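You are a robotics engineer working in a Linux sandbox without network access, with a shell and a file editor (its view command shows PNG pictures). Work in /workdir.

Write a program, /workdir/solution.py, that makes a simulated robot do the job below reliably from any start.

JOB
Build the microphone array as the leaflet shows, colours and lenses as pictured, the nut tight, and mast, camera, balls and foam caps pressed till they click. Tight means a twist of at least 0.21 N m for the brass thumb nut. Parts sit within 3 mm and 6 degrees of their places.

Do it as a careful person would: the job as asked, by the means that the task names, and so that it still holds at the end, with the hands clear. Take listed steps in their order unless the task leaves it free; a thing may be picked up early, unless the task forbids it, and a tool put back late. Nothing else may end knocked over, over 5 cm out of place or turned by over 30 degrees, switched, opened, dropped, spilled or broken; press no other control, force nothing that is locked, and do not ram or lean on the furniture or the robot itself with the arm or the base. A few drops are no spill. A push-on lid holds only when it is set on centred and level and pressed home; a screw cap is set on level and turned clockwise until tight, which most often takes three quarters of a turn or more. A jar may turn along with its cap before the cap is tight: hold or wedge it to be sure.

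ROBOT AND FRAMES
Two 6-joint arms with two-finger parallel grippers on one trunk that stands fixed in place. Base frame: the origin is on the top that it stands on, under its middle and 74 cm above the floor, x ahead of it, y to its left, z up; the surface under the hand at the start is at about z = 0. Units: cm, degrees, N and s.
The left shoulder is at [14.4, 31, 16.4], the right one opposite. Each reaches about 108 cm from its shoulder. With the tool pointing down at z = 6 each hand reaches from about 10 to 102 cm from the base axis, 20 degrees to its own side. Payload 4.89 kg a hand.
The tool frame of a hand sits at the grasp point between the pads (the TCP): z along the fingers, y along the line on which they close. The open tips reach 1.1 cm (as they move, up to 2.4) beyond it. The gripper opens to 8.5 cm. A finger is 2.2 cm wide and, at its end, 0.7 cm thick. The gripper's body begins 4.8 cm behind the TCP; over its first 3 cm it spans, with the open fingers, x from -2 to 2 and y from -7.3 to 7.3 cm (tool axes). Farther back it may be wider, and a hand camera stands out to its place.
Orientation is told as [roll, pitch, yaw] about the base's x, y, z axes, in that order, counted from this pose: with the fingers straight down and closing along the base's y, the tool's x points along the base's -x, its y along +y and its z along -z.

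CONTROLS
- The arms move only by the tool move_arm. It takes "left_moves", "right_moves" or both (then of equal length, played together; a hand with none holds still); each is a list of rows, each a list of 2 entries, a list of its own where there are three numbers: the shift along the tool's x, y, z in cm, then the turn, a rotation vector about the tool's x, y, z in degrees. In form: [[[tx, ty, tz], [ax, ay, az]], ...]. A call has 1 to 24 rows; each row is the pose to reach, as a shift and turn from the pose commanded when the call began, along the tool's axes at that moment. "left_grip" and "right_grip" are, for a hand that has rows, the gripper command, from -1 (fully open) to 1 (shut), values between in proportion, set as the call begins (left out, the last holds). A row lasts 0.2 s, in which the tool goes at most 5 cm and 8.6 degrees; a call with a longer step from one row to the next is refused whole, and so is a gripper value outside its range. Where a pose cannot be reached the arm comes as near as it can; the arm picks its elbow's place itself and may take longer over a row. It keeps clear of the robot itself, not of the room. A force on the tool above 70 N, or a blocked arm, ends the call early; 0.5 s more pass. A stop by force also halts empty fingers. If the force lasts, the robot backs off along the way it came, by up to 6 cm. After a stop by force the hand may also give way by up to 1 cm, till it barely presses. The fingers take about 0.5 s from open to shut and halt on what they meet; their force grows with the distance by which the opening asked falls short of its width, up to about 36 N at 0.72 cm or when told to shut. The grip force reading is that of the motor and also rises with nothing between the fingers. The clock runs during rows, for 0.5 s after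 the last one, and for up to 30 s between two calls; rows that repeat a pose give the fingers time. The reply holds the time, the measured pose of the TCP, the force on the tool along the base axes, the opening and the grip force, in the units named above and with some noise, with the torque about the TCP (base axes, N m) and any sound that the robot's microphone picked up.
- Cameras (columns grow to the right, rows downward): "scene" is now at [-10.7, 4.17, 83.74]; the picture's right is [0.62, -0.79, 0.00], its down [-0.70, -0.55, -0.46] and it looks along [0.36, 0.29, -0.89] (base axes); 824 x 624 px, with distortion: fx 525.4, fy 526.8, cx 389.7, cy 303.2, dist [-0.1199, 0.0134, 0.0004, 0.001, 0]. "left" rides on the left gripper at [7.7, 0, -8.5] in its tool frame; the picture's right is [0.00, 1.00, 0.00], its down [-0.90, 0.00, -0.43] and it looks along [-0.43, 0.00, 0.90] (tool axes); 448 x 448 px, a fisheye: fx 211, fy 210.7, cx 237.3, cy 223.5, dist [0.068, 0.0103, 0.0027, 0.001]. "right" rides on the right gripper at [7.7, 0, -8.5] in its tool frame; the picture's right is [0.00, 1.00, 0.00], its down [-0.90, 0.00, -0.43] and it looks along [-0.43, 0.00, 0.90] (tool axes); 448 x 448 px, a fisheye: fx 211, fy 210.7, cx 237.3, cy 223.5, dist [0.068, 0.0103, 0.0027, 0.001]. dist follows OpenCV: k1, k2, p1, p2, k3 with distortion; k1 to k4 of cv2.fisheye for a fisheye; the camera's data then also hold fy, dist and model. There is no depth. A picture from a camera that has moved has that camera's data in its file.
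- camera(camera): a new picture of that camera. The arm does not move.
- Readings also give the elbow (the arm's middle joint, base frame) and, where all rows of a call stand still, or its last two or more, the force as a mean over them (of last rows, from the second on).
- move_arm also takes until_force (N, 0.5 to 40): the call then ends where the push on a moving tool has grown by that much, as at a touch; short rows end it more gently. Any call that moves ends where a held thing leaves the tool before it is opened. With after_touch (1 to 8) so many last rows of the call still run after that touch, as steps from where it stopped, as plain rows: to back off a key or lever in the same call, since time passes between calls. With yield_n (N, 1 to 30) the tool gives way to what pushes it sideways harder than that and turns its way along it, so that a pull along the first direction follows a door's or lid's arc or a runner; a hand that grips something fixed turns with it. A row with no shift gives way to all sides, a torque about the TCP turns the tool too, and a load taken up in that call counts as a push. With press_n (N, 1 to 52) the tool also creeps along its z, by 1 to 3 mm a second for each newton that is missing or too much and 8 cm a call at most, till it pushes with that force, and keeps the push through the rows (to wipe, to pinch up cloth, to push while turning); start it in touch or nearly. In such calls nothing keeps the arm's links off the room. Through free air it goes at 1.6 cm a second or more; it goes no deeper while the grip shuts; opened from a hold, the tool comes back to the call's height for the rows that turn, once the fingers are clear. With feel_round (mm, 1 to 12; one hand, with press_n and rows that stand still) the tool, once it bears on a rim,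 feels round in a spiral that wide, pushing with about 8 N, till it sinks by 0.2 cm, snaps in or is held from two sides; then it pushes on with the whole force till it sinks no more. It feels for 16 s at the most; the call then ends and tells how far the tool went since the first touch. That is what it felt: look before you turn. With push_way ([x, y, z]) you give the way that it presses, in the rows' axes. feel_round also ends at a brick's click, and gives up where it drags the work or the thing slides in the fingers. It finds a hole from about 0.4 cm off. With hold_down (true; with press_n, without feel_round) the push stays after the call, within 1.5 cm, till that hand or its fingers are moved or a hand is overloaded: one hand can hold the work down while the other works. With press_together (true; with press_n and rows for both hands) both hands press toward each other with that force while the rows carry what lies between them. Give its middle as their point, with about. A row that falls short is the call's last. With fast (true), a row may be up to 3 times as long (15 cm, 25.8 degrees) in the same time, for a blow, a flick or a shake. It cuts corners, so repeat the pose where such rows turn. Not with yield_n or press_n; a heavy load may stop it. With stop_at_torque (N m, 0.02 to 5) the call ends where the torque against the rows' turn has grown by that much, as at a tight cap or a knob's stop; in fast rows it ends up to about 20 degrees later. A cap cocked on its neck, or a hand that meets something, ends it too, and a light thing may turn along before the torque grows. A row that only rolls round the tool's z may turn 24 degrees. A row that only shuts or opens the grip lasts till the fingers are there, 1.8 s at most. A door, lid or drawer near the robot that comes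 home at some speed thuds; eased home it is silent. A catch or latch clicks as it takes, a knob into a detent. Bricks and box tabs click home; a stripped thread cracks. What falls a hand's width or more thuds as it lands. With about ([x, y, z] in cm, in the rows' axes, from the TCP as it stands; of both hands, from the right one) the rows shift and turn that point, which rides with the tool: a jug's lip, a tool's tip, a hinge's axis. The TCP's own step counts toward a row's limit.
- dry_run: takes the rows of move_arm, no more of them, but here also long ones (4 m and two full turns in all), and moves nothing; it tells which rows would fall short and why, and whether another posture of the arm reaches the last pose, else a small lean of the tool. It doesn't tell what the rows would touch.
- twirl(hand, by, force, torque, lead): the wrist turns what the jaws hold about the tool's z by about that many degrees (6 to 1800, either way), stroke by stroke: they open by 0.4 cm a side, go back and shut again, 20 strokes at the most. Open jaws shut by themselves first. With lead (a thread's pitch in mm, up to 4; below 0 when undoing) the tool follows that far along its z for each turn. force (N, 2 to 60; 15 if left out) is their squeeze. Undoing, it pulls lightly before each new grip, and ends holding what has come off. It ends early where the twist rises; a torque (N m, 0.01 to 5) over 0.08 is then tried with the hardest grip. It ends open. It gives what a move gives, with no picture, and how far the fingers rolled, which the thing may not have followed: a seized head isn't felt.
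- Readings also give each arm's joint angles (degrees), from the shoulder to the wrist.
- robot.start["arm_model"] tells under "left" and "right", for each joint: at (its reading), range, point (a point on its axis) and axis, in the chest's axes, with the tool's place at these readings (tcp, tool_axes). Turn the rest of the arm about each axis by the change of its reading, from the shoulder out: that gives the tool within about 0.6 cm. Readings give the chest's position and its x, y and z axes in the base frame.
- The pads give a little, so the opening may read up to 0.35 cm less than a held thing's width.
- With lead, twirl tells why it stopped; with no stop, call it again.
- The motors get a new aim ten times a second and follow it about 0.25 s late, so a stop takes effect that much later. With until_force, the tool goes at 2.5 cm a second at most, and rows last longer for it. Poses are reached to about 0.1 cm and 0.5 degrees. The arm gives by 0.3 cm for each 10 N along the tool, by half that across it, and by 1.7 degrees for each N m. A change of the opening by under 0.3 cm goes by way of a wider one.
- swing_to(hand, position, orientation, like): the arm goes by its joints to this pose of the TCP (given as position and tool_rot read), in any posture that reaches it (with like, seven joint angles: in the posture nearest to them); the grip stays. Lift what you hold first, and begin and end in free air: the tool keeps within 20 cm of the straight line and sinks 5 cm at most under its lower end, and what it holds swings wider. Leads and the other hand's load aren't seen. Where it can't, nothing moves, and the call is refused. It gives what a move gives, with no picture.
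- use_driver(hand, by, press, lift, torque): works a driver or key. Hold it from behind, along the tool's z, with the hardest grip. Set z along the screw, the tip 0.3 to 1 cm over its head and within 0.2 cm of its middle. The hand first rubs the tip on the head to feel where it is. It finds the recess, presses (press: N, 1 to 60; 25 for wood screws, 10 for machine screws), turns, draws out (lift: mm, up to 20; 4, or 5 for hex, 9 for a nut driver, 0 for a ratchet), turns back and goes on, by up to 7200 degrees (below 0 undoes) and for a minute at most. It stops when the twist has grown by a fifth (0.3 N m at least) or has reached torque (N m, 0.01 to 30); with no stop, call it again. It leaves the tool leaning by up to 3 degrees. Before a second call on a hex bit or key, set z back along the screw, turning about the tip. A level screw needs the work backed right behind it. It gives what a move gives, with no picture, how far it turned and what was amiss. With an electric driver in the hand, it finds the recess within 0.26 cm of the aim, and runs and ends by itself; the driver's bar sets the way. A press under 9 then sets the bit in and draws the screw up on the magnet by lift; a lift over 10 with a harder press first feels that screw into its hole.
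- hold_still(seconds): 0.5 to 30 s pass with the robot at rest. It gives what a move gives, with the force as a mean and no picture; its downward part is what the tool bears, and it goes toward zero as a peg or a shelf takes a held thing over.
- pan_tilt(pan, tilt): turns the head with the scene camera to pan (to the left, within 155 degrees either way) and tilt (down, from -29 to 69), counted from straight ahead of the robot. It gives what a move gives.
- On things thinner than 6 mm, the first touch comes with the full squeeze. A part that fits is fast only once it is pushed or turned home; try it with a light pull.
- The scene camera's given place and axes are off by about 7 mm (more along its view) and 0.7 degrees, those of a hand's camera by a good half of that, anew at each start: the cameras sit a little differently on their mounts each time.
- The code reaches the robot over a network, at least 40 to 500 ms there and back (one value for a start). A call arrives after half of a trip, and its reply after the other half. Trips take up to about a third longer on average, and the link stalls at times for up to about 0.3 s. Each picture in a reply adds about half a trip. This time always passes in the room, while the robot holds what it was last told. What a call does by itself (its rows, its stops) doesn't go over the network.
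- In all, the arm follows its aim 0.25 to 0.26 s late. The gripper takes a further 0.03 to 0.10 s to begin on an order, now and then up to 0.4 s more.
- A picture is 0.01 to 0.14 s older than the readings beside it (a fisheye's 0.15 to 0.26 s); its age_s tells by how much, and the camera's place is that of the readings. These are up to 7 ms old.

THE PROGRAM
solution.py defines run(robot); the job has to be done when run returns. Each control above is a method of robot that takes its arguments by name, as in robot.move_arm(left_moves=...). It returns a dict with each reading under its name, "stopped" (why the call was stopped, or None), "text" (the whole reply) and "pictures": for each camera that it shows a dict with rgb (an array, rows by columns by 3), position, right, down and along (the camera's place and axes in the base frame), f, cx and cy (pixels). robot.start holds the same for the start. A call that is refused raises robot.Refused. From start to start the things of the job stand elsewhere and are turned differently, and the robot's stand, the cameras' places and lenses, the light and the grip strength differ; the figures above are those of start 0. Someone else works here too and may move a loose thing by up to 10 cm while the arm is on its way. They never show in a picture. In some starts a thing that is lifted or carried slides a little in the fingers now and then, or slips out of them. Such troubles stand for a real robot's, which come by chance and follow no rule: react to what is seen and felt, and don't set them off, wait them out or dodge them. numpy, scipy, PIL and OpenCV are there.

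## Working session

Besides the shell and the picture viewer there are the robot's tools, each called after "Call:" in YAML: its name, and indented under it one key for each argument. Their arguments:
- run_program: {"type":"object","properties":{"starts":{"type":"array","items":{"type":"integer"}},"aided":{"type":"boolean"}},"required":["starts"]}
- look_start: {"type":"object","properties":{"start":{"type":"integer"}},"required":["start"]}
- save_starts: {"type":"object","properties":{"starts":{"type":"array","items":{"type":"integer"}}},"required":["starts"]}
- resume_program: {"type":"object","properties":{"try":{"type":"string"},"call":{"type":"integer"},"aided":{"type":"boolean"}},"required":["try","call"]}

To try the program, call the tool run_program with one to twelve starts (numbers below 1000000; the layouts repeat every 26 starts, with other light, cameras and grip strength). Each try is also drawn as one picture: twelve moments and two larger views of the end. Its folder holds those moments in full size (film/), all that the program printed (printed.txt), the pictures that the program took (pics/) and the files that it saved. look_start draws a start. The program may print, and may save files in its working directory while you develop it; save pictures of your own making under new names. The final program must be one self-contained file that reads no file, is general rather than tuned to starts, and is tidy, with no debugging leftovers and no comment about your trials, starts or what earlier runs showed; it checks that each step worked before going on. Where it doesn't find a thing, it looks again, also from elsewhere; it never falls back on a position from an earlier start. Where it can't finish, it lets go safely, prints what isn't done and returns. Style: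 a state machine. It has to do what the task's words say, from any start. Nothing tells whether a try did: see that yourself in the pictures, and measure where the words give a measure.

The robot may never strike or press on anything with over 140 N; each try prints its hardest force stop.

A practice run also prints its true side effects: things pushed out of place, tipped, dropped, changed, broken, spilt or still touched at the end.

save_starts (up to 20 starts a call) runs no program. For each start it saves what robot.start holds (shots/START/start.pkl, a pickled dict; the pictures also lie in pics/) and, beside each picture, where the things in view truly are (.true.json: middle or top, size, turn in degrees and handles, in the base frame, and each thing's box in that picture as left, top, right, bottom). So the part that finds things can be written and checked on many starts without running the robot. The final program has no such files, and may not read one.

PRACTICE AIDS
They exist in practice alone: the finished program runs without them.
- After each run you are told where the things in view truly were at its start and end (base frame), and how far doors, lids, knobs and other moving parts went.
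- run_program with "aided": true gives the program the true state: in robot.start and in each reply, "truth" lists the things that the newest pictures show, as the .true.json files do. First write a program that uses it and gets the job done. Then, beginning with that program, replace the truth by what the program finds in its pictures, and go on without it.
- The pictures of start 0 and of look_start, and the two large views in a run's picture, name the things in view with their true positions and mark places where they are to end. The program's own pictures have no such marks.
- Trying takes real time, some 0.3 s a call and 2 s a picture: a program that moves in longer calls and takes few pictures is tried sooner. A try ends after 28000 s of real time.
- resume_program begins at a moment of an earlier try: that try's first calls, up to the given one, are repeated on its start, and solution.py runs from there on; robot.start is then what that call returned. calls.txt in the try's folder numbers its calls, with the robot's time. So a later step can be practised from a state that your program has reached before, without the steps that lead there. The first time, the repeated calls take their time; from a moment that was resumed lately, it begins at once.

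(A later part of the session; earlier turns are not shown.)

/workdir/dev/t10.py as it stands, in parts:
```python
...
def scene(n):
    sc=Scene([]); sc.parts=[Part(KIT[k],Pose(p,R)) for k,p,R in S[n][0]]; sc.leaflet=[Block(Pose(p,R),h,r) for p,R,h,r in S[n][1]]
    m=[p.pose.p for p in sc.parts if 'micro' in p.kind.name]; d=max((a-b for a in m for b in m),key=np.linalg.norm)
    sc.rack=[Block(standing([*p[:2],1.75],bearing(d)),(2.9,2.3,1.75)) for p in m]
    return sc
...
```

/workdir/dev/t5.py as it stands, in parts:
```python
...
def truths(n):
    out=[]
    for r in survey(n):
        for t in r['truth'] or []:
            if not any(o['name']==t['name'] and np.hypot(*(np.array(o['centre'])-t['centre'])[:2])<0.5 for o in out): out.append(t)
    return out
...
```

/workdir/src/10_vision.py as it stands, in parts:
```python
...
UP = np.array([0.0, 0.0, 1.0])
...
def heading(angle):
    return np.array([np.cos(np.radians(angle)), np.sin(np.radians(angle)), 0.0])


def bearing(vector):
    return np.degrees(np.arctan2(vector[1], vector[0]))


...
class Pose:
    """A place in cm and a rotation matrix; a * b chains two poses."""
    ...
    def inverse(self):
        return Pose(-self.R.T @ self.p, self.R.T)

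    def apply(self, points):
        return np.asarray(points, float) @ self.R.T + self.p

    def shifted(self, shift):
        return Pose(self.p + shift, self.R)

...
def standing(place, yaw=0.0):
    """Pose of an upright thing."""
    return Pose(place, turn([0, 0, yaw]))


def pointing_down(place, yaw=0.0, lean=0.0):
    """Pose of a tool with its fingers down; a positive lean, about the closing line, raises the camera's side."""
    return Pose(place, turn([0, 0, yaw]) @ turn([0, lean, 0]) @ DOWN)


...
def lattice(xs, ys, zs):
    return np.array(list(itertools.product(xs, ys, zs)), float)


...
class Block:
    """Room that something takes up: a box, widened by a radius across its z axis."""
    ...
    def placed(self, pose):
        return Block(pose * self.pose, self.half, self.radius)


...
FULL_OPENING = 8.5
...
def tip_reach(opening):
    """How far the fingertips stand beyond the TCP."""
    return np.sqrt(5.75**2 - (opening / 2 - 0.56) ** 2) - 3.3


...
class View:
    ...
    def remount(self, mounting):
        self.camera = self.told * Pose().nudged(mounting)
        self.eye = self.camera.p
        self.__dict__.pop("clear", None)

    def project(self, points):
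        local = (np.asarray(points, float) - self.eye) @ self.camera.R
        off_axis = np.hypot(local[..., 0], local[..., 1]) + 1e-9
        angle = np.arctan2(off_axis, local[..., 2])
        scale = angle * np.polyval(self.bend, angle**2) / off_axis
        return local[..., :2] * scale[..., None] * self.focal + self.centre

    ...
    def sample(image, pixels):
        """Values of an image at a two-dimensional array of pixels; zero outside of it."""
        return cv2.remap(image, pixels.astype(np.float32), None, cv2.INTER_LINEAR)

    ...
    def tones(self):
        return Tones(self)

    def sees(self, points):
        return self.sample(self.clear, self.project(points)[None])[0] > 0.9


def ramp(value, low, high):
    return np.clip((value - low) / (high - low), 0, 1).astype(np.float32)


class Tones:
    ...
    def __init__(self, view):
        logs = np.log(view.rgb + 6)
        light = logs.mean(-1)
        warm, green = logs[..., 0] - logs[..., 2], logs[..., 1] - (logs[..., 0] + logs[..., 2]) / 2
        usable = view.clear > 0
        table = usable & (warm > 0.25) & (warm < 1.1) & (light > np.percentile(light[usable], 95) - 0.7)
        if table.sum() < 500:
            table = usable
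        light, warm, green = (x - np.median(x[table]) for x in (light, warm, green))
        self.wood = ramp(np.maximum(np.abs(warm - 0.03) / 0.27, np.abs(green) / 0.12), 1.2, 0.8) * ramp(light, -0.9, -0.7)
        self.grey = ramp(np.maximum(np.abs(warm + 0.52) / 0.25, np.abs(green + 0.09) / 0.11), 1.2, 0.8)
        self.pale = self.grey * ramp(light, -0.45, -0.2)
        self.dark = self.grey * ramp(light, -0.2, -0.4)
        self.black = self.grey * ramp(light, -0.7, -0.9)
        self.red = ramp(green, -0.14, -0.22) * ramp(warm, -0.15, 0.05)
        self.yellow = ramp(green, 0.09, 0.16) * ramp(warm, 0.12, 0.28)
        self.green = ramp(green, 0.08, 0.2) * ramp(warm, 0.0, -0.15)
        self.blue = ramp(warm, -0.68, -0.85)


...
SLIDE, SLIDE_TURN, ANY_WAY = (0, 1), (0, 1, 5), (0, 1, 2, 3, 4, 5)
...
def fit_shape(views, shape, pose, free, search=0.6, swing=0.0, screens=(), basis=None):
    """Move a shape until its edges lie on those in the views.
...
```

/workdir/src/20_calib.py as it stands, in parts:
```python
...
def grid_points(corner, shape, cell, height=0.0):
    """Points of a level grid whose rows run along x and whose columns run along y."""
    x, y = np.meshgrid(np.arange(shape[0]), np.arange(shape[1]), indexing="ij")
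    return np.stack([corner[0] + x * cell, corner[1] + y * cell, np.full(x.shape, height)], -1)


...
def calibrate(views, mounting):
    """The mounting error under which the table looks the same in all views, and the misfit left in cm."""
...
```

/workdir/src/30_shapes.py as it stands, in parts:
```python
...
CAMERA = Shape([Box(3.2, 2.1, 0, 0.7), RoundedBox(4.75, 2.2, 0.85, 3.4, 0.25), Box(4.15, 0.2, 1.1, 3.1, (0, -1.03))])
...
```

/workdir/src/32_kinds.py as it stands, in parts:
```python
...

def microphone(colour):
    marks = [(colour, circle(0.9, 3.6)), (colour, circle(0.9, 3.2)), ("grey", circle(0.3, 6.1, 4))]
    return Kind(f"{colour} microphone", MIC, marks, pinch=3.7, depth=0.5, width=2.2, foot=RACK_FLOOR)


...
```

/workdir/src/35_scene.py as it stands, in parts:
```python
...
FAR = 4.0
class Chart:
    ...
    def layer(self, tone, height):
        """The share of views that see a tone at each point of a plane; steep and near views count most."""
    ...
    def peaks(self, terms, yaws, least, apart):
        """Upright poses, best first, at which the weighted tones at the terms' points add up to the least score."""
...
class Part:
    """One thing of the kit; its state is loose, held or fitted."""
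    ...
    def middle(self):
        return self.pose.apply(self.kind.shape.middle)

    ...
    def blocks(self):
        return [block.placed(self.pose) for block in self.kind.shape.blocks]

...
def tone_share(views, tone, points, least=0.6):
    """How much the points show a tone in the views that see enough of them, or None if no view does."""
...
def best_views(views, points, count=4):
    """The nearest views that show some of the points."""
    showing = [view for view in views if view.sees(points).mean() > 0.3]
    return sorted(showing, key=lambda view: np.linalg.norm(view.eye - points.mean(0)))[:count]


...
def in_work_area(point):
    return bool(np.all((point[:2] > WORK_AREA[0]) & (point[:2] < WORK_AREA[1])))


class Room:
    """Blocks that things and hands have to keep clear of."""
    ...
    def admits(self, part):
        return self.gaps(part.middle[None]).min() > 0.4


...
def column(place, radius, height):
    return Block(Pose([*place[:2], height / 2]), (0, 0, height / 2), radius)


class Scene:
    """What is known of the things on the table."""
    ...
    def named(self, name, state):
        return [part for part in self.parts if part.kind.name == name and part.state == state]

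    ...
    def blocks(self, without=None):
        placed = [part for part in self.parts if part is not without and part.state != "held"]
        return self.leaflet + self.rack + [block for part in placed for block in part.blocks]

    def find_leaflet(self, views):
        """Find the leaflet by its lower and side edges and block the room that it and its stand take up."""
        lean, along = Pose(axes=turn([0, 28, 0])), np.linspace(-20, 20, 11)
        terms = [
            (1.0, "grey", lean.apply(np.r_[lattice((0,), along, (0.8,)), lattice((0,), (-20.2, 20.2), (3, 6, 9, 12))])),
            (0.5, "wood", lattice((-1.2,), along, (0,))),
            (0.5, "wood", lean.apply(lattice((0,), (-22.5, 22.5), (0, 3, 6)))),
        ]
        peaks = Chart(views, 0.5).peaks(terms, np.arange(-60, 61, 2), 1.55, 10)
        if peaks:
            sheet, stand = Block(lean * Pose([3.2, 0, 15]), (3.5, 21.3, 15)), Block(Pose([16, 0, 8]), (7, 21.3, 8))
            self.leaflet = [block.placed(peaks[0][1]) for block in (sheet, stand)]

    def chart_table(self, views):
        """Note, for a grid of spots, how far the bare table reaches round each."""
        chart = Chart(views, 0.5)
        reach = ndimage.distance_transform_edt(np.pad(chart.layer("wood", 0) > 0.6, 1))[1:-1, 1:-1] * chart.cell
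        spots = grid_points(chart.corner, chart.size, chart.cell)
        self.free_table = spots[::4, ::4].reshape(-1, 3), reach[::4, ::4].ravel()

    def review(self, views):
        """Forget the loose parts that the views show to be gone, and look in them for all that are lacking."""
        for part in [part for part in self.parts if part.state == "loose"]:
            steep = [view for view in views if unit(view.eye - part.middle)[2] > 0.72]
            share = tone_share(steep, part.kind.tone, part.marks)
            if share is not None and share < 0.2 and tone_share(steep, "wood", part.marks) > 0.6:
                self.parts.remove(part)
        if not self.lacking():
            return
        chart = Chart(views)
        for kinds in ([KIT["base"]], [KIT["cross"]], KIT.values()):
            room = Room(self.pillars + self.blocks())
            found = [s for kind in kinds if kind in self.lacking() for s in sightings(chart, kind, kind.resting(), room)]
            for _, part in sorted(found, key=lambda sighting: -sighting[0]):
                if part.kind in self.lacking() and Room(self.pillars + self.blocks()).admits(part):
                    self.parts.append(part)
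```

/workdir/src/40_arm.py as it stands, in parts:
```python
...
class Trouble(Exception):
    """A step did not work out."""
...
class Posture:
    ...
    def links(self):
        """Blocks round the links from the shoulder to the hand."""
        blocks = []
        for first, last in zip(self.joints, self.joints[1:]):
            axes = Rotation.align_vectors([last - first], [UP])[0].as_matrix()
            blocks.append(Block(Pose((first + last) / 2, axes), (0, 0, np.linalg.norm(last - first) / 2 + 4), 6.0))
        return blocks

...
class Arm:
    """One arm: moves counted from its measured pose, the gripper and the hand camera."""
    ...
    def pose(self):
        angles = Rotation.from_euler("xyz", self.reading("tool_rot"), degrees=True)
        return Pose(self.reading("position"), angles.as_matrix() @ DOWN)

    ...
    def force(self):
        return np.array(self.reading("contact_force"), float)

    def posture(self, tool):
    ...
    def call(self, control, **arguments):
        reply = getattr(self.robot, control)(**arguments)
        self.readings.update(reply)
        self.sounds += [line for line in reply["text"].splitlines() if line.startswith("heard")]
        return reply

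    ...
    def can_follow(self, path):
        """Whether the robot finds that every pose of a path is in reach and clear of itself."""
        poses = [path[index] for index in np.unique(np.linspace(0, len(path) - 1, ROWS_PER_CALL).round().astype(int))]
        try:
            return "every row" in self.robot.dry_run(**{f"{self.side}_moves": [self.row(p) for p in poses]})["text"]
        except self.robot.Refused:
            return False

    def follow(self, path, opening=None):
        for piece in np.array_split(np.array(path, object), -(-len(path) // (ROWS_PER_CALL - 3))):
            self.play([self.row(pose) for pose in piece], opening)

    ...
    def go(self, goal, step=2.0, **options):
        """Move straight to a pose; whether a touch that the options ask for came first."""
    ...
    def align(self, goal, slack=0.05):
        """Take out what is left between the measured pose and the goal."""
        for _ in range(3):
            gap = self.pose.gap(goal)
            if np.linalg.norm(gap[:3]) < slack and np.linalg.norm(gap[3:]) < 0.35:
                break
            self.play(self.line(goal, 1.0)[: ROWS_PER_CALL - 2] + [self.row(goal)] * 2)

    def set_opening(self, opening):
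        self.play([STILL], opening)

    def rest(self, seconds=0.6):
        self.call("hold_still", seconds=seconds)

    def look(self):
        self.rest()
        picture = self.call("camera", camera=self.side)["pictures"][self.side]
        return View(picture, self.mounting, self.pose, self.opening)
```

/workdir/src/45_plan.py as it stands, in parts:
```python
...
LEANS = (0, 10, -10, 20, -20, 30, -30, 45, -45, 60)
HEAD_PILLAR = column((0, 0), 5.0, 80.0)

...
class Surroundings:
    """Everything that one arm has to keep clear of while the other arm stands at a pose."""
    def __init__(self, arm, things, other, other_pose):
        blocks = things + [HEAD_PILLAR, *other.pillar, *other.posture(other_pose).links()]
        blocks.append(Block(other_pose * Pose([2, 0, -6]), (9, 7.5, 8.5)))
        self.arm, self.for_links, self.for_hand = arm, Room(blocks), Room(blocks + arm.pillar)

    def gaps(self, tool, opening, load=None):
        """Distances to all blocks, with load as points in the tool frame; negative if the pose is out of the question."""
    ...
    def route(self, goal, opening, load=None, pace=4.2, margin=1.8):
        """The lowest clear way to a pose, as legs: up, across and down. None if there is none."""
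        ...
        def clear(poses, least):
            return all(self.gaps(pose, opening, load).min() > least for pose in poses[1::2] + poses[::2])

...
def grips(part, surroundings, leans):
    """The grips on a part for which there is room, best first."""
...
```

```bash
cd /workdir && python3 - <<'EOF'
s=open('src/45_plan.py').read()
s=s.replace("blocks = things + [HEAD_PILLAR, *other.pillar, *other.posture(other_pose).links()]","blocks = things + other.pillar + other.posture(other_pose).links()")
s=s.replace("Room(blocks + arm.pillar)","Room(blocks + arm.pillar + HEAD_PILLAR)")
s=s.replace("HEAD_PILLAR = column((0, 0), 5.0, 80.0)","HEAD_PILLAR = [column((0, 0), 5.0, 4.0), column((0, 0), 4.0, 80.0)]")
open('src/45_plan.py','w').write(s)
EOF
cat > src/50_build.py <<'EOF'
# ---------------------------------------------------------------- the job

OVERHEAD = 36.0
PARKS = {
    "left": (pointing_down((-2, 86, 48), 130), pointing_down((12, 8, 64), -55)),
    "right": (pointing_down((30, -55, 48), 0),),
}
OVERVIEWS = {"left": ((34, 62, 20), (32, 42, 170)), "right": ((46, -8, 0), (46, -12, 170))}
SURVEYS = {
    "left": ((32, 62, 20), (32, 79, 0), (28, 74, 160), (22, 76, 90), (12, 78, 60), (20, 76, -40)),
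    "right": ((48, 6, 0), (34, 0, 0), (22, 4, 30), (32, 18, 0), (22, 20, 100), (20, 26, 160), (31, 34, 0), (28, 38, -80)),
}
CALIBRATION = ((2, 0, 24, 0), (-4, 0, 14, -90), (-6, 2, 16, 110), (2, 3, 12, 20))
MOST_TROUBLES = 7


class Builder:
    """The state machine: each state is a method that does one thing and returns the next state."""

    def __init__(self, robot):
        readings = dict(robot.start)
        self.robot = robot
        self.left, self.right = Arm(robot, "left", readings), Arm(robot, "right", readings)
        self.scene = Scene(self.left.pillar + self.right.pillar + HEAD_PILLAR)
        self.steps, self.troubles, self.searches = list(STEPS), 0, 0
        self.arm, self.station = self.right, None
        self.part = self.grip = self.hold = self.seat = self.lost_at = None
        self.relay = False

    def run(self):
        state = self.get_bearings
        while state:
            try:
                state = state()
            except (Trouble, self.robot.Refused) as trouble:
                print(f"{state.__name__}: {trouble}")
                self.troubles += 1
                state = None if state == self.finish else self.recover

    # ------------------------------------------------------------ getting about

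    @property
    def step(self):
        return self.steps[0]

    def other(self, arm):
        return self.left if arm is self.right else self.right

    def surroundings(self, arm, without=None, other_pose=None):
        other = self.other(arm)
        return Surroundings(arm, self.scene.blocks(without), other, other_pose or other.pose)

    def load(self, arm):
        """Points of the held part in the tool frame."""
        if self.hold is None or arm is not self.arm:
            return None
        hull = self.part.kind.shape.hull
        return self.hold.apply(hull[:: 1 + len(hull) // 250])

    def travel(self, arm, goal, opening=None, onward=None):
        """Go to a pose by a clear way, if there is one and the pose onward can be reached from there."""
        heavy = self.hold is not None and self.part.kind.name == "base"
        widest = max(arm.opening, opening or 0)
        legs = self.surroundings(arm).route(goal, widest, self.load(arm), 1.6 if heavy else 4.2)
        if legs is None or not arm.can_follow([pose for leg in legs for pose in leg] + [onward or goal]):
            return False
        for leg in legs:
            arm.follow(leg, opening)
        return True

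    def park(self, arm, goal):
        """Move an arm out of the other's way, over the front of the robot if the way there is long."""
        if np.linalg.norm(arm.pose.p - goal.p) < 2 or self.travel(arm, goal):
            return
        for side in (0, -20, 20):
            between = pointing_down(arm.shoulder + 38 * heading(side + 25 * arm.sign) + 28 * UP, 25 * arm.sign)
            if self.travel(arm, between) and self.travel(arm, goal):
                return
        raise Trouble(f"the {arm.side} arm finds no way to stand aside")

    def park_for(self, arm):
        """Where the other arm waits while this one works; the base lies close under the left shoulder."""
        parks = PARKS[self.other(arm).side]
        return parks[0] if self.scene.named("base", "fitted") else parks[-1]

    def take_over(self, arm):
        self.park(self.other(arm), self.park_for(arm))
        self.arm = arm

    def view_from(self, arm, place, yaw):
        """Take a picture from a place, or from near it if there is no room; a list of one view or none."""
        for rise, swing in itertools.product((0, 6, 12), (0, 45, -45, 90, -90, 180)):
            goal = pointing_down(np.add(place, rise * UP), yaw + swing)
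            if self.surroundings(arm).gaps(goal, FULL_OPENING).min() > 2.5 and self.travel(arm, goal, FULL_OPENING):
                return [arm.look()]
        return []

    def survey(self, arm):
        self.take_over(arm)
        return [view for x, y, yaw in SURVEYS[arm.side] for view in self.view_from(arm, (x, y, 22), yaw)]

    def free_spots(self, reach, arms):
        """Spots with bare table round them that the arms reach with ease."""
        spots, bare = self.scene.free_table
        roomy = [(spot, room) for spot, room in zip(spots, bare) if room > reach and in_work_area(spot)]
        return [
            (spot, room)
            for spot, room in roomy
            if all(28 < arm.posture(pointing_down(spot + z * UP)).stretch < 72 for arm in arms for z in (3, 16))
        ]

    # ------------------------------------------------------------ looking round

    def get_bearings(self):
        """From above everything, find the leaflet and a free spot to build on."""
        views = []
        self.scene.leaflet = [Block(Pose([52, 40, 14]), (22, 35, 14))]
        for arm in (self.left, self.right):
            arm.rise(max(0, OVERHEAD - arm.pose.p[2]))
        for arm in (self.right, self.left):
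            views += [view for x, y, yaw in OVERVIEWS[arm.side] for view in self.view_from(arm, (x, y, OVERHEAD), yaw)]
            self.park(self.right, PARKS["right"][0])
        self.scene.chart_table(views)
        spots = self.free_spots(12.5, (self.left, self.right))
        if not self.scene.find_leaflet(views) or not spots:
            raise Trouble("no leaflet or no room to build was seen")
        self.station = standing(max(spots, key=lambda spot: min(spot[1], 17) - 0.2 * spot[0][0])[0], -90)
        return self.take_stock

    def take_stock(self):
        """Measure how each hand camera sits, then find all parts."""
        views = []
        for arm in (self.left, self.right):
            seen = self.survey(arm) if arm is self.left else []
            self.take_over(arm)
            close = [v for x, y, z, yaw in CALIBRATION for v in self.view_from(arm, self.station.p + [x, y, z], yaw)]
            mounting, misfit = calibrate(close, arm.mounting) if len(close) > 2 else (None, np.inf)
            if misfit > 0.06:
                raise Trouble(f"the {arm.side} camera could not be calibrated")
            arm.mounting = mounting
            for view in seen:
                view.remount(mounting)
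            views += seen + close + (self.survey(arm) if arm is self.right else [])
        high = [view for view in views if view.eye[2] > 28]
        self.scene.find_leaflet(high)
        self.scene.review(high)
        self.scene.chart_table(high)
        return self.choose

    def search(self):
        """Look for the part that is due: round the place where it was last known, then everywhere."""
        self.searches += 1
        if self.searches > 4:
            print(f"no {self.step.name} was found")
            return self.finish
        if self.lost_at is not None and self.searches < 3:
            arm = self.arm
            spread = (7, 16)[self.searches - 1]
            views = []
            for yaw in np.array([0, 120, -120]) + arm.posture(arm.pose).swivel + 60 * (self.searches - 1):
                views += self.view_from(arm, [*(self.lost_at + (8 - spread) * heading(yaw))[:2], 20], yaw)
        else:
            views = self.survey(self.arm) + self.survey(self.other(self.arm))
        if views:
            self.scene.review(views)
        return self.choose

    # ------------------------------------------------------------ taking a part

    def seats(self, relay):
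        """The poses in which the part may be put down: on its seat, or on free table for a new grip."""
        kind = KIT[self.step.name]
        if relay:
            room = Room(self.scene.blocks(self.part))
            reach = kind.shape.hull[:, :2].max() * 1.42
            spots = [spot for spot, _ in self.free_spots(reach + 1.5, [self.arm])]
            spots = [spot for spot in spots if room.gaps(spot[None] + UP, reach + 3.5).min() > FAR - 1]
            spots.sort(key=lambda spot: np.linalg.norm(spot - self.station.p) + 0.3 * spot[0])
            return [standing(spot, yaw) for spot in spots[:12:4] for yaw in range(0, 360, 30)]
        seat = self.frame() * self.step.seat
        return [seat * standing((0, 0, 0), yaw) for yaw in np.arange(0, 360, {0: 15, 90: 90}.get(kind.period, 360))]

    def frame(self):
        return self.station if self.step.frame == "station" else self.scene.named(self.step.frame, "fitted")[0].pose

    def placings(self, arm, hold, width, relay, other_pose=None):
        surroundings = self.surroundings(arm, self.part, other_pose)
        most_lean = 1.5 if self.step.name == "nut" and not relay else 48
        opening = min(FULL_OPENING, width + 1.0)
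        return placings(self.seats(relay), hold, opening, surroundings, None if relay else self.station.p, most_lean)

    def choose(self):
        """Choose the part and the arm for the step that is due."""
        if not self.steps:
            return self.finish
        options = []
        for leans in (LEANS[:1], LEANS):
            for part, arm in itertools.product(self.scene.named(self.step.name, "loose"), (self.left, self.right)):
                found = grips(part, self.surroundings(arm, part, self.park_for(arm)), leans)
                wrong_side = arm is not (self.left if part.middle[1] > self.left.shoulder[1] + 6 else self.right)
                options += [(grip.cost + 1.5 * wrong_side, part, arm) for grip in found[:1]]
            if options and min(option[0] for option in options) < 1.0:
                break
        if not options:
            return self.search
        _, self.part, arm = min(options, key=lambda option: option[0])
        self.take_over(arm)
        return self.approach

    def hover(self, grip):
        """The pose over a grip at which the fingertips are well above the part."""
        tips = grip.tool.apply([0, 0, tip_reach(grip.opening)])[2]
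        return grip.tool.shifted(max(self.part.top + 2.6 - tips, 6.5 if self.part.kind.shape.reach > 15 else 0) * UP)

    def approach(self):
        """Go over the part with the best grip that also lets it be put in place."""
        arm, part = self.arm, self.part
        surroundings = self.surroundings(arm, part)
        found = grips(part, surroundings, LEANS[:1])
        if not found or found[0].cost > 0.8 or self.troubles:
            found = grips(part, surroundings, LEANS)
        for self.relay in (False, True):
            left_over = [dataclasses.replace(grip) for grip in found]
            for _ in range(min(len(found), 25)):
                grip = left_over.pop(int(np.argmin([grip.cost for grip in left_over])))
                places = self.placings(arm, grip.tool.inverse() * part.pose, grip.width, self.relay)
                if places and self.travel(arm, self.hover(grip), grip.opening, grip.tool):
                    self.grip = grip
                    return self.sight
                for like in left_over:
                    like.cost += 0.4 * (like.tool.R[:, 2] @ grip.tool.R[:, 2] > 0.995)
        raise Trouble(f"there is no way to take the {part.kind.name}")

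    def sight(self):
        """Look at the part from close by and correct the grip; plan anew if things have moved."""
        arm, part, kind = self.arm, self.part, self.part.kind
        view, known = arm.look(), set(self.scene.parts)
        free = kind.free if part.pose.tilt < 25 else SLIDE_TURN
        fit = fit_shape([view], kind.shape, part.pose, free, 0.6, 6 if len(free) > 2 else 0)
        if fit.support < 0.5 or (tone_share([view], kind.tone, Part(kind, fit.pose).marks, 0.3) or 0) < 0.5:
            self.scene.parts.remove(part)
            self.scene.review([view])
            self.lost_at = part.middle
            raise Trouble(f"the {kind.name} is not where it was")
        change = fit.pose * part.pose.inverse()
        part.pose = fit.pose
        if kind.name == "camera" and not lenses_as_believed(view, part):
            part.pose = part.pose * standing((0, 0, 0), 180)
            return self.approach
        self.scene.review([view])
        self.grip.tool = change * self.grip.tool
        if set(self.scene.parts) != known or self.surroundings(arm, part).gaps(self.grip.tool, self.grip.opening).min() < 0:
            return self.choose
        return self.take

    def take(self):
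        """Come down, close the fingers and measure how the part sits in them."""
        arm, part, grip, kind = self.arm, self.part, self.grip, self.part.kind
        arm.align(self.hover(grip), 0.1)
        if arm.go(grip.tool.shifted(0.25 * UP), 0.5, until_force=6):
            raise Trouble(f"the fingers met something over the {kind.name}")
        arm.align(grip.tool)
        arm.set_opening(0)
        view = arm.look()
        if not -0.6 < arm.opening - grip.width < 0.35:
            raise Trouble(f"the fingers did not close on the {kind.name}")
        fit = fit_shape([view], kind.shape, part.pose, kind.free if part.pose.tilt < 25 else SLIDE_TURN, 0.3, 2)
        self.hold = arm.pose.inverse() * (fit.pose if fit.support > 0.4 else part.pose)
        part.state, self.searches = "held", 0
        self.reference = view
        return self.carry

    # ------------------------------------------------------------ putting it in place

    def over(self, seat, height):
        return (seat * self.hold.inverse()).shifted(height * UP)

    def carry(self):
        """Lift the part clear and bring it over its seat."""
        arm, name = self.arm, self.step.name
        if name == "base":
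            arm.rise(2.0, 0.3)
        else:
            arm.rise(4.0 if "microphone" in name else 2.0, 0.8)
        for self.relay in (self.relay, True):
            for _, seat in self.placings(arm, self.hold, self.grip.width, self.relay)[:8]:
                height = 2.2 if self.relay else self.step.entry + 2.2
                if self.travel(arm, self.over(seat, height), onward=self.over(seat, 0)):
                    self.seat = seat
                    return self.set_down if self.relay or name == "base" else self.aim
        raise Trouble(f"there is no way to bring the {name}")

    def set_down(self):
        """Stand the part on the table and let go of it."""
        arm, part = self.arm, self.part
        if part.kind.name == "base":
            arm.go(self.over(self.seat, 0), 0.3)
            for _ in range(8):
                arm.rest()
                if arm.force[2] > -2:
                    break
                arm.rise(min(-0.15, 0.03 * arm.force[2]), 0.15)
        else:
            arm.go(self.over(self.seat, -0.3), 0.15, until_force=3)
        part.pose = standing([*(arm.pose * self.hold).p[:2], 0], (arm.pose * self.hold).yaw)
        self.let_go()
        view = arm.look()
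        fit = fit_shape([view], part.kind.shape, part.pose, part.kind.free, 0.6, 4 if part.kind.period else 0)
        if fit.support < 0.45:
            raise Trouble(f"the {part.kind.name} does not stand where it was put")
        part.pose = fit.pose
        if self.relay:
            return self.choose
        return self.next_step

    def let_go(self):
        arm, part = self.arm, self.part
        arm.rise(0.03 * max(0, arm.force[2] - 2), 0.2)
        arm.set_opening(min(FULL_OPENING, self.grip.width + 1.0))
        self.hold, part.state = None, "loose"
        tips = arm.pose.apply([0, 0, tip_reach(arm.opening)])[2]
        arm.rise(max(part.top + 2.2 - tips, 3.0), 1.0)

    def screens(self, without):
        shown = [(part.kind.shape, part.pose) for part in self.scene.parts if part.state == "fitted" and part is not without]
        return shown + ([(self.part.kind.shape, self.arm.pose * self.hold)] if self.hold else [])

    def aim(self):
        """Measure where the seat is and how the part sits in the fingers now."""
        arm, step = self.arm, self.step
        view, guide = arm.look(), self.scene.named(step.guide, "fitted")[0]
        free = SLIDE if step.guide == "mast" else SLIDE_TURN
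        fit = fit_shape([view], guide.kind.shape, guide.pose, free, 0.6, 0 if free is SLIDE else 4, self.screens(guide))
        if fit.support < 0.4:
            raise Trouble(f"the {step.guide} is not where it was")
        change = fit.pose * guide.pose.inverse()
        for part in self.scene.parts:
            if part.state == "fitted":
                part.pose = change * part.pose
        self.seat = change * self.seat
        self.seen = view
        return self.insert

    def height(self):
        return (self.arm.pose * self.hold).p[2] - self.seat.p[2]

    def insert(self):
        """Push the part straight down onto its seat."""
        arm, step = self.arm, self.step
        arm.go(self.over(self.seat, step.entry + 0.4), 1.0)
        arm.align(self.over(self.seat, step.entry + 0.4), 0.04)
        arm.sounds.clear()
        touched = arm.go(self.over(self.seat, -0.5), 0.15, until_force=4 if step.name == "nut" else 7)
        arm.rest()
        if self.height() > 0.25 or not touched:
            raise Trouble(f"the {step.name} stopped {self.height():.2f} cm over its seat")
        if step.clicks and not any("snap" in sound for sound in arm.sounds):
            raise Trouble(f"the {step.name} did not click")
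        return self.tighten if step.name == "nut" else self.release

    def tighten(self):
        """Screw the nut down until the twist has risen."""
        arm = self.arm
        axis = arm.pose.p[:2]
        for _ in range(8):
            reply = arm.call("twirl", hand=arm.side, by=720, force=15, lead=1.25, torque=0.3)
            if reply["stopped"]:
                break
            arm.align(pointing_down([*axis, arm.pose.p[2]], arm.pose.yaw))
        self.seat = self.seat.shifted(-THREAD * UP)
        return self.release

    def release(self):
        """Let go, draw back and see that the part stays on its seat."""
        part = self.part
        part.pose = self.seat
        self.let_go()
        view = self.arm.look()
        fit = fit_shape([view], part.kind.shape, part.pose, SLIDE, 0.25, 0, self.screens(part))
        if fit.support < 0.35:
            raise Trouble(f"the {part.kind.name} is not on its seat")
        return self.next_step

    def next_step(self):
        self.part.state = "fitted"
        self.steps.pop(0)
        self.troubles, self.lost_at = 0, None
        return self.choose

    # ------------------------------------------------------------ trouble and the end

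    def recover(self):
        return self.finish

    def finish(self):
        for arm in (self.arm, self.other(self.arm)):
            self.park(arm, PARKS[arm.side][0])
        if self.steps:
            print("Not done:", ", ".join(step.name for step in self.steps))
        return None


def lenses_as_believed(view, camera):
    """Whether the stereo camera's dark front is on the side where its pose has it."""
    side = np.sign(camera.pose.inverse().apply(view.eye)[1])
    face = camera.pose.apply(lattice(np.linspace(-1.7, 1.7, 7), (1.12 * side,), (1.5, 2.1, 2.7)))
    return (view.sample(view.tones.light, view.project(face)[None]).mean() < -0.6) == (side < 0)


def run(robot):
    Builder(robot).run()
EOF
python3 - <<'EOF'
s=open('/workdir/src/35_scene.py').read()
s=s.replace('''            self.leaflet = [block.placed(peaks[0][1]) for block in (sheet, stand)]
''','''            self.leaflet = [block.placed(peaks[0][1]) for block in (sheet, stand)]
        return bool(peaks)
''')
s=s.replace('''                    self.parts.append(part)
''','''                    self.parts.append(part)
        self.place_rack()

    def place_rack(self):
        """Block the room of the rack, which runs along the microphones that stand in it."""
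        feet = [part.pose.p for part in self.parts if part.state == "loose" and 0 < part.pose.p[2] == part.kind.foot]
        along = bearing(max((a - b for a in feet for b in feet), key=np.linalg.norm, default=UP))
        for foot in feet:
            if not any(np.linalg.norm((block.pose.p - foot)[:2]) < 1 for block in self.rack):
                self.rack.append(Block(standing([*foot[:2], RACK_TOP / 2], along), (2.9, 2.3, RACK_TOP / 2)))
''')
s=s.replace("room = Room(self.pillars + self.blocks())","room = self.taken()").replace("Room(self.pillars + self.blocks()).admits(part)","self.taken().admits(part)")
s=s.replace('''    def find_leaflet(self''','''    def taken(self):
        """The room in which no further part can lie."""
        return Room(self.pillars + self.leaflet + [b for part in self.parts if part.state != "held" for b in part.blocks])

    def find_leaflet(self''')
s=s.replace('''        reach = ndimage.distance_transform_edt(np.pad(chart.layer("wood", 0) > 0.6, 1))[1:-1, 1:-1] * chart.cell
        spots = grid_points(chart.corner, chart.size, chart.cell)
''','''        spots, bare = grid_points(chart.corner, chart.size, chart.cell), chart.layer("wood", 0) > 0.6
        for part in self.parts:
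            bare |= np.linalg.norm(spots - part.pose.p, axis=-1) < part.kind.shape.reach / 2 + 1.5
        reach = ndimage.distance_transform_edt(np.pad(bare, 1))[1:-1, 1:-1] * chart.cell
''')
open('/workdir/src/35_scene.py','w').write(s)
s=open('/workdir/src/10_vision.py').read()
s=s.replace("        self.wood = ramp(np.maximum(np.abs(warm - 0.03)","        self.light = light\n        self.wood = ramp(np.maximum(np.abs(warm - 0.03)")
open('/workdir/src/10_vision.py','w').write(s)
EOF
cat > dev/t12.py <<'EOF'
from dev.t5 import *
from dev.t10 import scene
F,B=[],[]
for n in range(26):
    V=load(n); t=[t for t in truths(n) if 'camera' in t['name']][0]; po=standing([*t['centre'][:2],0],t['yaw'])
    po=fit_shape(best_views(V[1:7],po.p[None]),CAMERA,po,SLIDE_TURN,0.4,2).pose
    for v in V[1:7]:
        e=po.inverse().apply(v.eye)
        if v.sees(po.p[None])[0] and abs(e[1])/e[2]>0.35 and abs(e[0])/e[2]<0.5:
            face=po.apply(lattice(np.linspace(-1.7,1.7,7),(1.12*np.sign(e[1]),),(1.5,2.1,2.7))); px=v.project(face)[None]
            (F if e[1]<0 else B).append([v.sample(x,px).mean() for x in (v.tones.light,v.tones.grey,v.tones.wood)])
print(len(F),np.percentile(F,[0,10,50,90,100],axis=0).T); print(len(B),np.percentile(B,[0,10,50,90,100],axis=0).T)
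EOF
python3 -m dev.t12; OMP_NUM_THREADS=1 python3 -m dev.t10 | sort -n | grep -oE "^[0-9]+|(base|cross) [^|]*" | tr '\n' ' '
```

```text
79 [[-1.2  -1.09 -0.91 -0.65 -0.42]
 [ 0.11  0.23  0.35  0.51  0.7 ]
 [ 0.    0.    0.02  0.12  0.45]]
0 cross c1.9 l10 g4.0 n11 1 2 cross c2.2 l10 g4.0 n11  3 4 cross c2.1 l10 g4.0 n9 5 cross c2.7 l20 g4.0 n6 6 cross c2.1 l10 g4.0 n11 7 cross c2.7 l20 g4.0 n6 8 cross c2.8 l20 g4.0 n6  9 cross c1.8 l10 g4.0 n12 10 11 cross c3.6 l30 g4.0 n1 12 cross c1.9 l10 g4.0 n12  13 cross c2.0 l10 g4.0 n12 14 cross c2.7 l20 g4.0 n6 15 cross c1.8 l10 g4.0 n11 16 cross c1.9 l10 g4.0 n12  17 cross c2.0 l10 g4.0 n12 18 cross c2.4 l10 g4.0 n12  19 20 cross c2.1 l10 g4.0 n9 21 22 cross c1.9 l10 g4.0 n9 23 cross c2.7 l20 g4.0 n4 24 cross c1.9 l10 g4.0 n11 25 cross c1.9 l10 g4.0 n9 Traceback (most recent call last):
  File "<frozen runpy>", line 203, in _run_module_as_main
  File "<frozen runpy>", line 88, in _run_code
  File "/workdir/dev/t12.py", line 12, in <module>
    print(len(F),np.percentile(F,[0,10,50,90,100],axis=0).T); print(len(B),np.percentile(B,[0,10,50,90,100],axis=0).T)
                                                                           ~~~~~~~~~~~~~^^^^^^^^^^^^^^^^^^^^^^^^^^^
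    return _quantile_unchecked(
        a, q, axis, out, overwrite_input, method, keepdims, weights)
    return _ureduce(a,
                    func=_quantile_ureduce_func,
    ...<5 lines>...
                    overwrite_input=overwrite_input,
                    method=method)
    r = func(a, **kwargs)
    result = _quantile(arr,
                       quantiles=q,
    ...<2 lines>...
                       out=out,
                       weights=wgt)
    slices_having_nans = np.isnan(arr[-1, ...])
                                  ~~~^^^^^^^^^
IndexError: index -1 is out of bounds for axis 0 with size 0
```

```bash
cd /workdir && ls -la . src dev && wc -l src/*.py && cat mk.sh && cat dev/dbg.py
```

```text
.:
total 11528
drwxr-xr-x  9 agent agent    4096 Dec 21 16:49 .
drwxr-xr-x 22 root  root     4096 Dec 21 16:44 ..
drwxr-xr-x  2 agent agent    4096 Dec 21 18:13 __pycache__
drwxr-xr-x  2 agent agent    4096 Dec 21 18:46 dev
-rw-r--r--  1 agent agent 4713632 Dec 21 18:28 m.png
-rw-r--r--  1 agent agent 1019733 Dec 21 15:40 m1.png
-rw-r--r--  1 agent agent 1952475 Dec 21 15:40 m2.png
-rw-r--r--  1 agent agent 1672226 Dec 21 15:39 m3.png
-rw-r--r--  1 agent agent 2356774 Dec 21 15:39 m4.png
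-rwxr-xr-x  1 agent agent     103 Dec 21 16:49 mk.sh
drwxr-xr-x  2 agent agent    4096 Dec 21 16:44 pics
drwxr-xr-x 46 agent agent    4096 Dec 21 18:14 runs
drwxr-xr-x 28 agent agent    4096 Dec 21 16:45 shots
-rw-r--r--  1 agent agent   34257 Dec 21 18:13 solution.py
drwxr-xr-x  2 agent agent    4096 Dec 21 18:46 src
drwxr-xr-x  3 agent agent    4096 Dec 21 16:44 start0
-rw-r--r--  1 agent agent     852 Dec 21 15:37 summ.py

dev:
total 23832
drwxr-xr-x 2 agent agent    4096 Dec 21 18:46 .
drwxr-xr-x 9 agent agent    4096 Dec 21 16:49 ..
-rw-r--r-- 1 agent agent    1929 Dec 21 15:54 arm.py
-rw-r--r-- 1 agent agent    3810 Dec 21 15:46 cal0.py
-rw-r--r-- 1 agent agent     587 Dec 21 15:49 cal1.py
-rw-r--r-- 1 agent agent    1235 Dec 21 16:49 dbg.py
-rw-r--r-- 1 agent agent     602 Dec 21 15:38 e1.py
-rw-r--r-- 1 agent agent    1897 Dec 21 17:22 e10.py
-rw-r--r-- 1 agent agent    1359 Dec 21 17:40 e11.py
-rw-r--r-- 1 agent agent     795 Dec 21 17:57 e12.py
-rw-r--r-- 1 agent agent     910 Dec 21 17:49 e13.py
-rw-r--r-- 1 agent agent     888 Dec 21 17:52 e14.py
-rw-r--r-- 1 agent agent    1061 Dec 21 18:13 e15.py
-rw-r--r-- 1 agent agent    2016 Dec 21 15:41 e2.py
-rw-r--r-- 1 agent agent    1131 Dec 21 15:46 e3.py
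-rw-r--r-- 1 agent agent    1661 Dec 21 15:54 e4.py
-rw-r--r-- 1 agent agent    1802 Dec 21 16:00 e5.py
-rw-r--r-- 1 agent agent    1288 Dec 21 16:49 e6.py
-rw-r--r-- 1 agent agent    1813 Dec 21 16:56 e7.py
-rw-r--r-- 1 agent agent     929 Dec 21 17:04 e8.py
-rw-r--r-- 1 agent agent     806 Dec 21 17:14 e9.py
-rw-r--r-- 1 agent agent     342 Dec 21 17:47 hop.py
-rw-r--r-- 1 agent agent    1794 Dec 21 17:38 layouts.py
-rw-r--r-- 1 agent agent 1837874 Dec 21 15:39 leaf0.png
-rw-r--r-- 1 agent agent 1993509 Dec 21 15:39 leaf1.png
-rw-r--r-- 1 agent agent 1267387 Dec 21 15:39 leaf10.png
-rw-r--r-- 1 agent agent 2001531 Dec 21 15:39 leaf2.png
-rw-r--r-- 1 agent agent 2208715 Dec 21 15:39 leaf3.png
-rw-r--r-- 1 agent agent 1857946 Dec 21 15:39 leaf4.png
-rw-r--r-- 1 agent agent 1723228 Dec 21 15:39 leaf5.png
-rw-r--r-- 1 agent agent 2109472 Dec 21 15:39 leaf6.png
-rw-r--r-- 1 agent agent 1953863 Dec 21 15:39 leaf7.png
-rw-r--r-- 1 agent agent 1479200 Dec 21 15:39 leaf8.png
-rw-r--r-- 1 agent agent 1612379 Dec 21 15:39 leaf9.png
-rw-r--r-- 1 agent agent    1764 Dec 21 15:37 lib.py
-rw-r--r-- 1 agent agent     224 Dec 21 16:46 m0.npy
-rw-r--r-- 1 agent agent    9110 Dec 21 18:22 mounts.pkl
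-rw-r--r-- 1 agent agent 4146685 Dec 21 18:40 scenes.pkl
-rw-r--r-- 1 agent agent     513 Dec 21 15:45 show.py
-rw-r--r-- 1 agent agent    1422 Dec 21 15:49 t1.py
-rw-r--r-- 1 agent agent    1775 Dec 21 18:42 t10.py
-rw-r--r-- 1 agent agent     591 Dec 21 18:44 t11.py
-rw-r--r-- 1 agent agent     760 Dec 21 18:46 t12.py
-rw-r--r-- 1 agent agent     535 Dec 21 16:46 t2.py
-rw-r--r-- 1 agent agent    3059 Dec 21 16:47 t3.py
-rw-r--r-- 1 agent agent     686 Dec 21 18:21 t4.py
-rw-r--r-- 1 agent agent    1342 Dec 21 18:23 t5.py
-rw-r--r-- 1 agent agent    1228 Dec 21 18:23 t6.py
-rw-r--r-- 1 agent agent     736 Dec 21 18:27 t7.py
-rw-r--r-- 1 agent agent     644 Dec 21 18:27 t8.py
-rw-r--r-- 1 agent agent    1493 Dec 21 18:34 t9.py
-rw-r--r-- 1 agent agent    2169 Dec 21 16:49 trial.py
-rw-r--r-- 1 agent agent    2122 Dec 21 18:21 use.py
-rw-r--r-- 1 agent agent     176 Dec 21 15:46 x0_left.npy
-rw-r--r-- 1 agent agent     176 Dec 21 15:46 x0_right.npy

src:
total 100
drwxr-xr-x 2 agent agent  4096 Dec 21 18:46 .
drwxr-xr-x 9 agent agent  4096 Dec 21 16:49 ..
-rw-r--r-- 1 agent agent   254 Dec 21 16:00 00_head.py
-rw-r--r-- 1 agent agent 21174 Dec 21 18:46 10_vision.py
-rw-r--r-- 1 agent agent  4075 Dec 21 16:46 20_calib.py
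-rw-r--r-- 1 agent agent  1635 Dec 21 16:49 30_shapes.py
-rw-r--r-- 1 agent agent  3692 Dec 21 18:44 32_kinds.py
-rw-r--r-- 1 agent agent 11231 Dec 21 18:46 35_scene.py
-rw-r--r-- 1 agent agent  8309 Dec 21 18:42 40_arm.py
-rw-r--r-- 1 agent agent  6989 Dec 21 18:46 45_plan.py
-rw-r--r-- 1 agent agent 19415 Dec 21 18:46 50_build.py
   11 src/00_head.py
  471 src/10_vision.py
   74 src/20_calib.py
   35 src/30_shapes.py
   97 src/32_kinds.py
  225 src/35_scene.py
  180 src/40_arm.py
  143 src/45_plan.py
  411 src/50_build.py
 1647 total
#!/bin/bash
cd /workdir; cat src/*.py dev/dbg.py "$@" > solution.py; python3 -m py_compile solution.py
import pickle
_LOG=[]
_look=Arm.look
def _look2(self):
    v=_look(self)
    rec=dict(side=self.side,pic=v.picture,mount=self.mounting.copy(),tool=(v.tool.p,v.tool.R),opening=v.opening,t=self.readings['t'],truth=self.readings.get('truth'))
    _LOG.append(1); v.n=len(_LOG)-1
    rec['pic']=dict(rec['pic']); rec['pic']['rgb']=cv2.imencode('.jpg',np.ascontiguousarray(rec['pic']['rgb']),[1,97,cv2.IMWRITE_JPEG_SAMPLING_FACTOR,cv2.IMWRITE_JPEG_SAMPLING_FACTOR_444])[1]
    with open('views.pkl','ab') as f: pickle.dump(rec,f)
    return v
Arm.look=_look2
np.set_printoptions(precision=2,suppress=True,linewidth=200)
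def say(a,tag=''):
    l=a.readings; h=a.side
    extra=[x for x in l['text'].split('\n') if not x.startswith(('left_','right_','chest','head','t:','left joints','right joints','pictures','truth'))]
    print(f"[{len(_LOG)}]",tag,'t',l['t'],l[h+'_position'],l[h+'_tool_rot'],'F',l[h+'_contact_force'],'M',l[h+'_moment'],'w',l[h+'_grip_width'],l[h+'_finger_force'],extra)
def ps(p): return f"{p.p} yaw {p.yaw:.2f} tilt {p.tilt:.2f}"
def truth(a,*names):
    for t in a.readings.get('truth') or []:
        if any(n in t['name'] for n in names): print('    TRUTH',t['name'],t['centre'],t['yaw'],t['tilt'],t['foot_top_z'])
```

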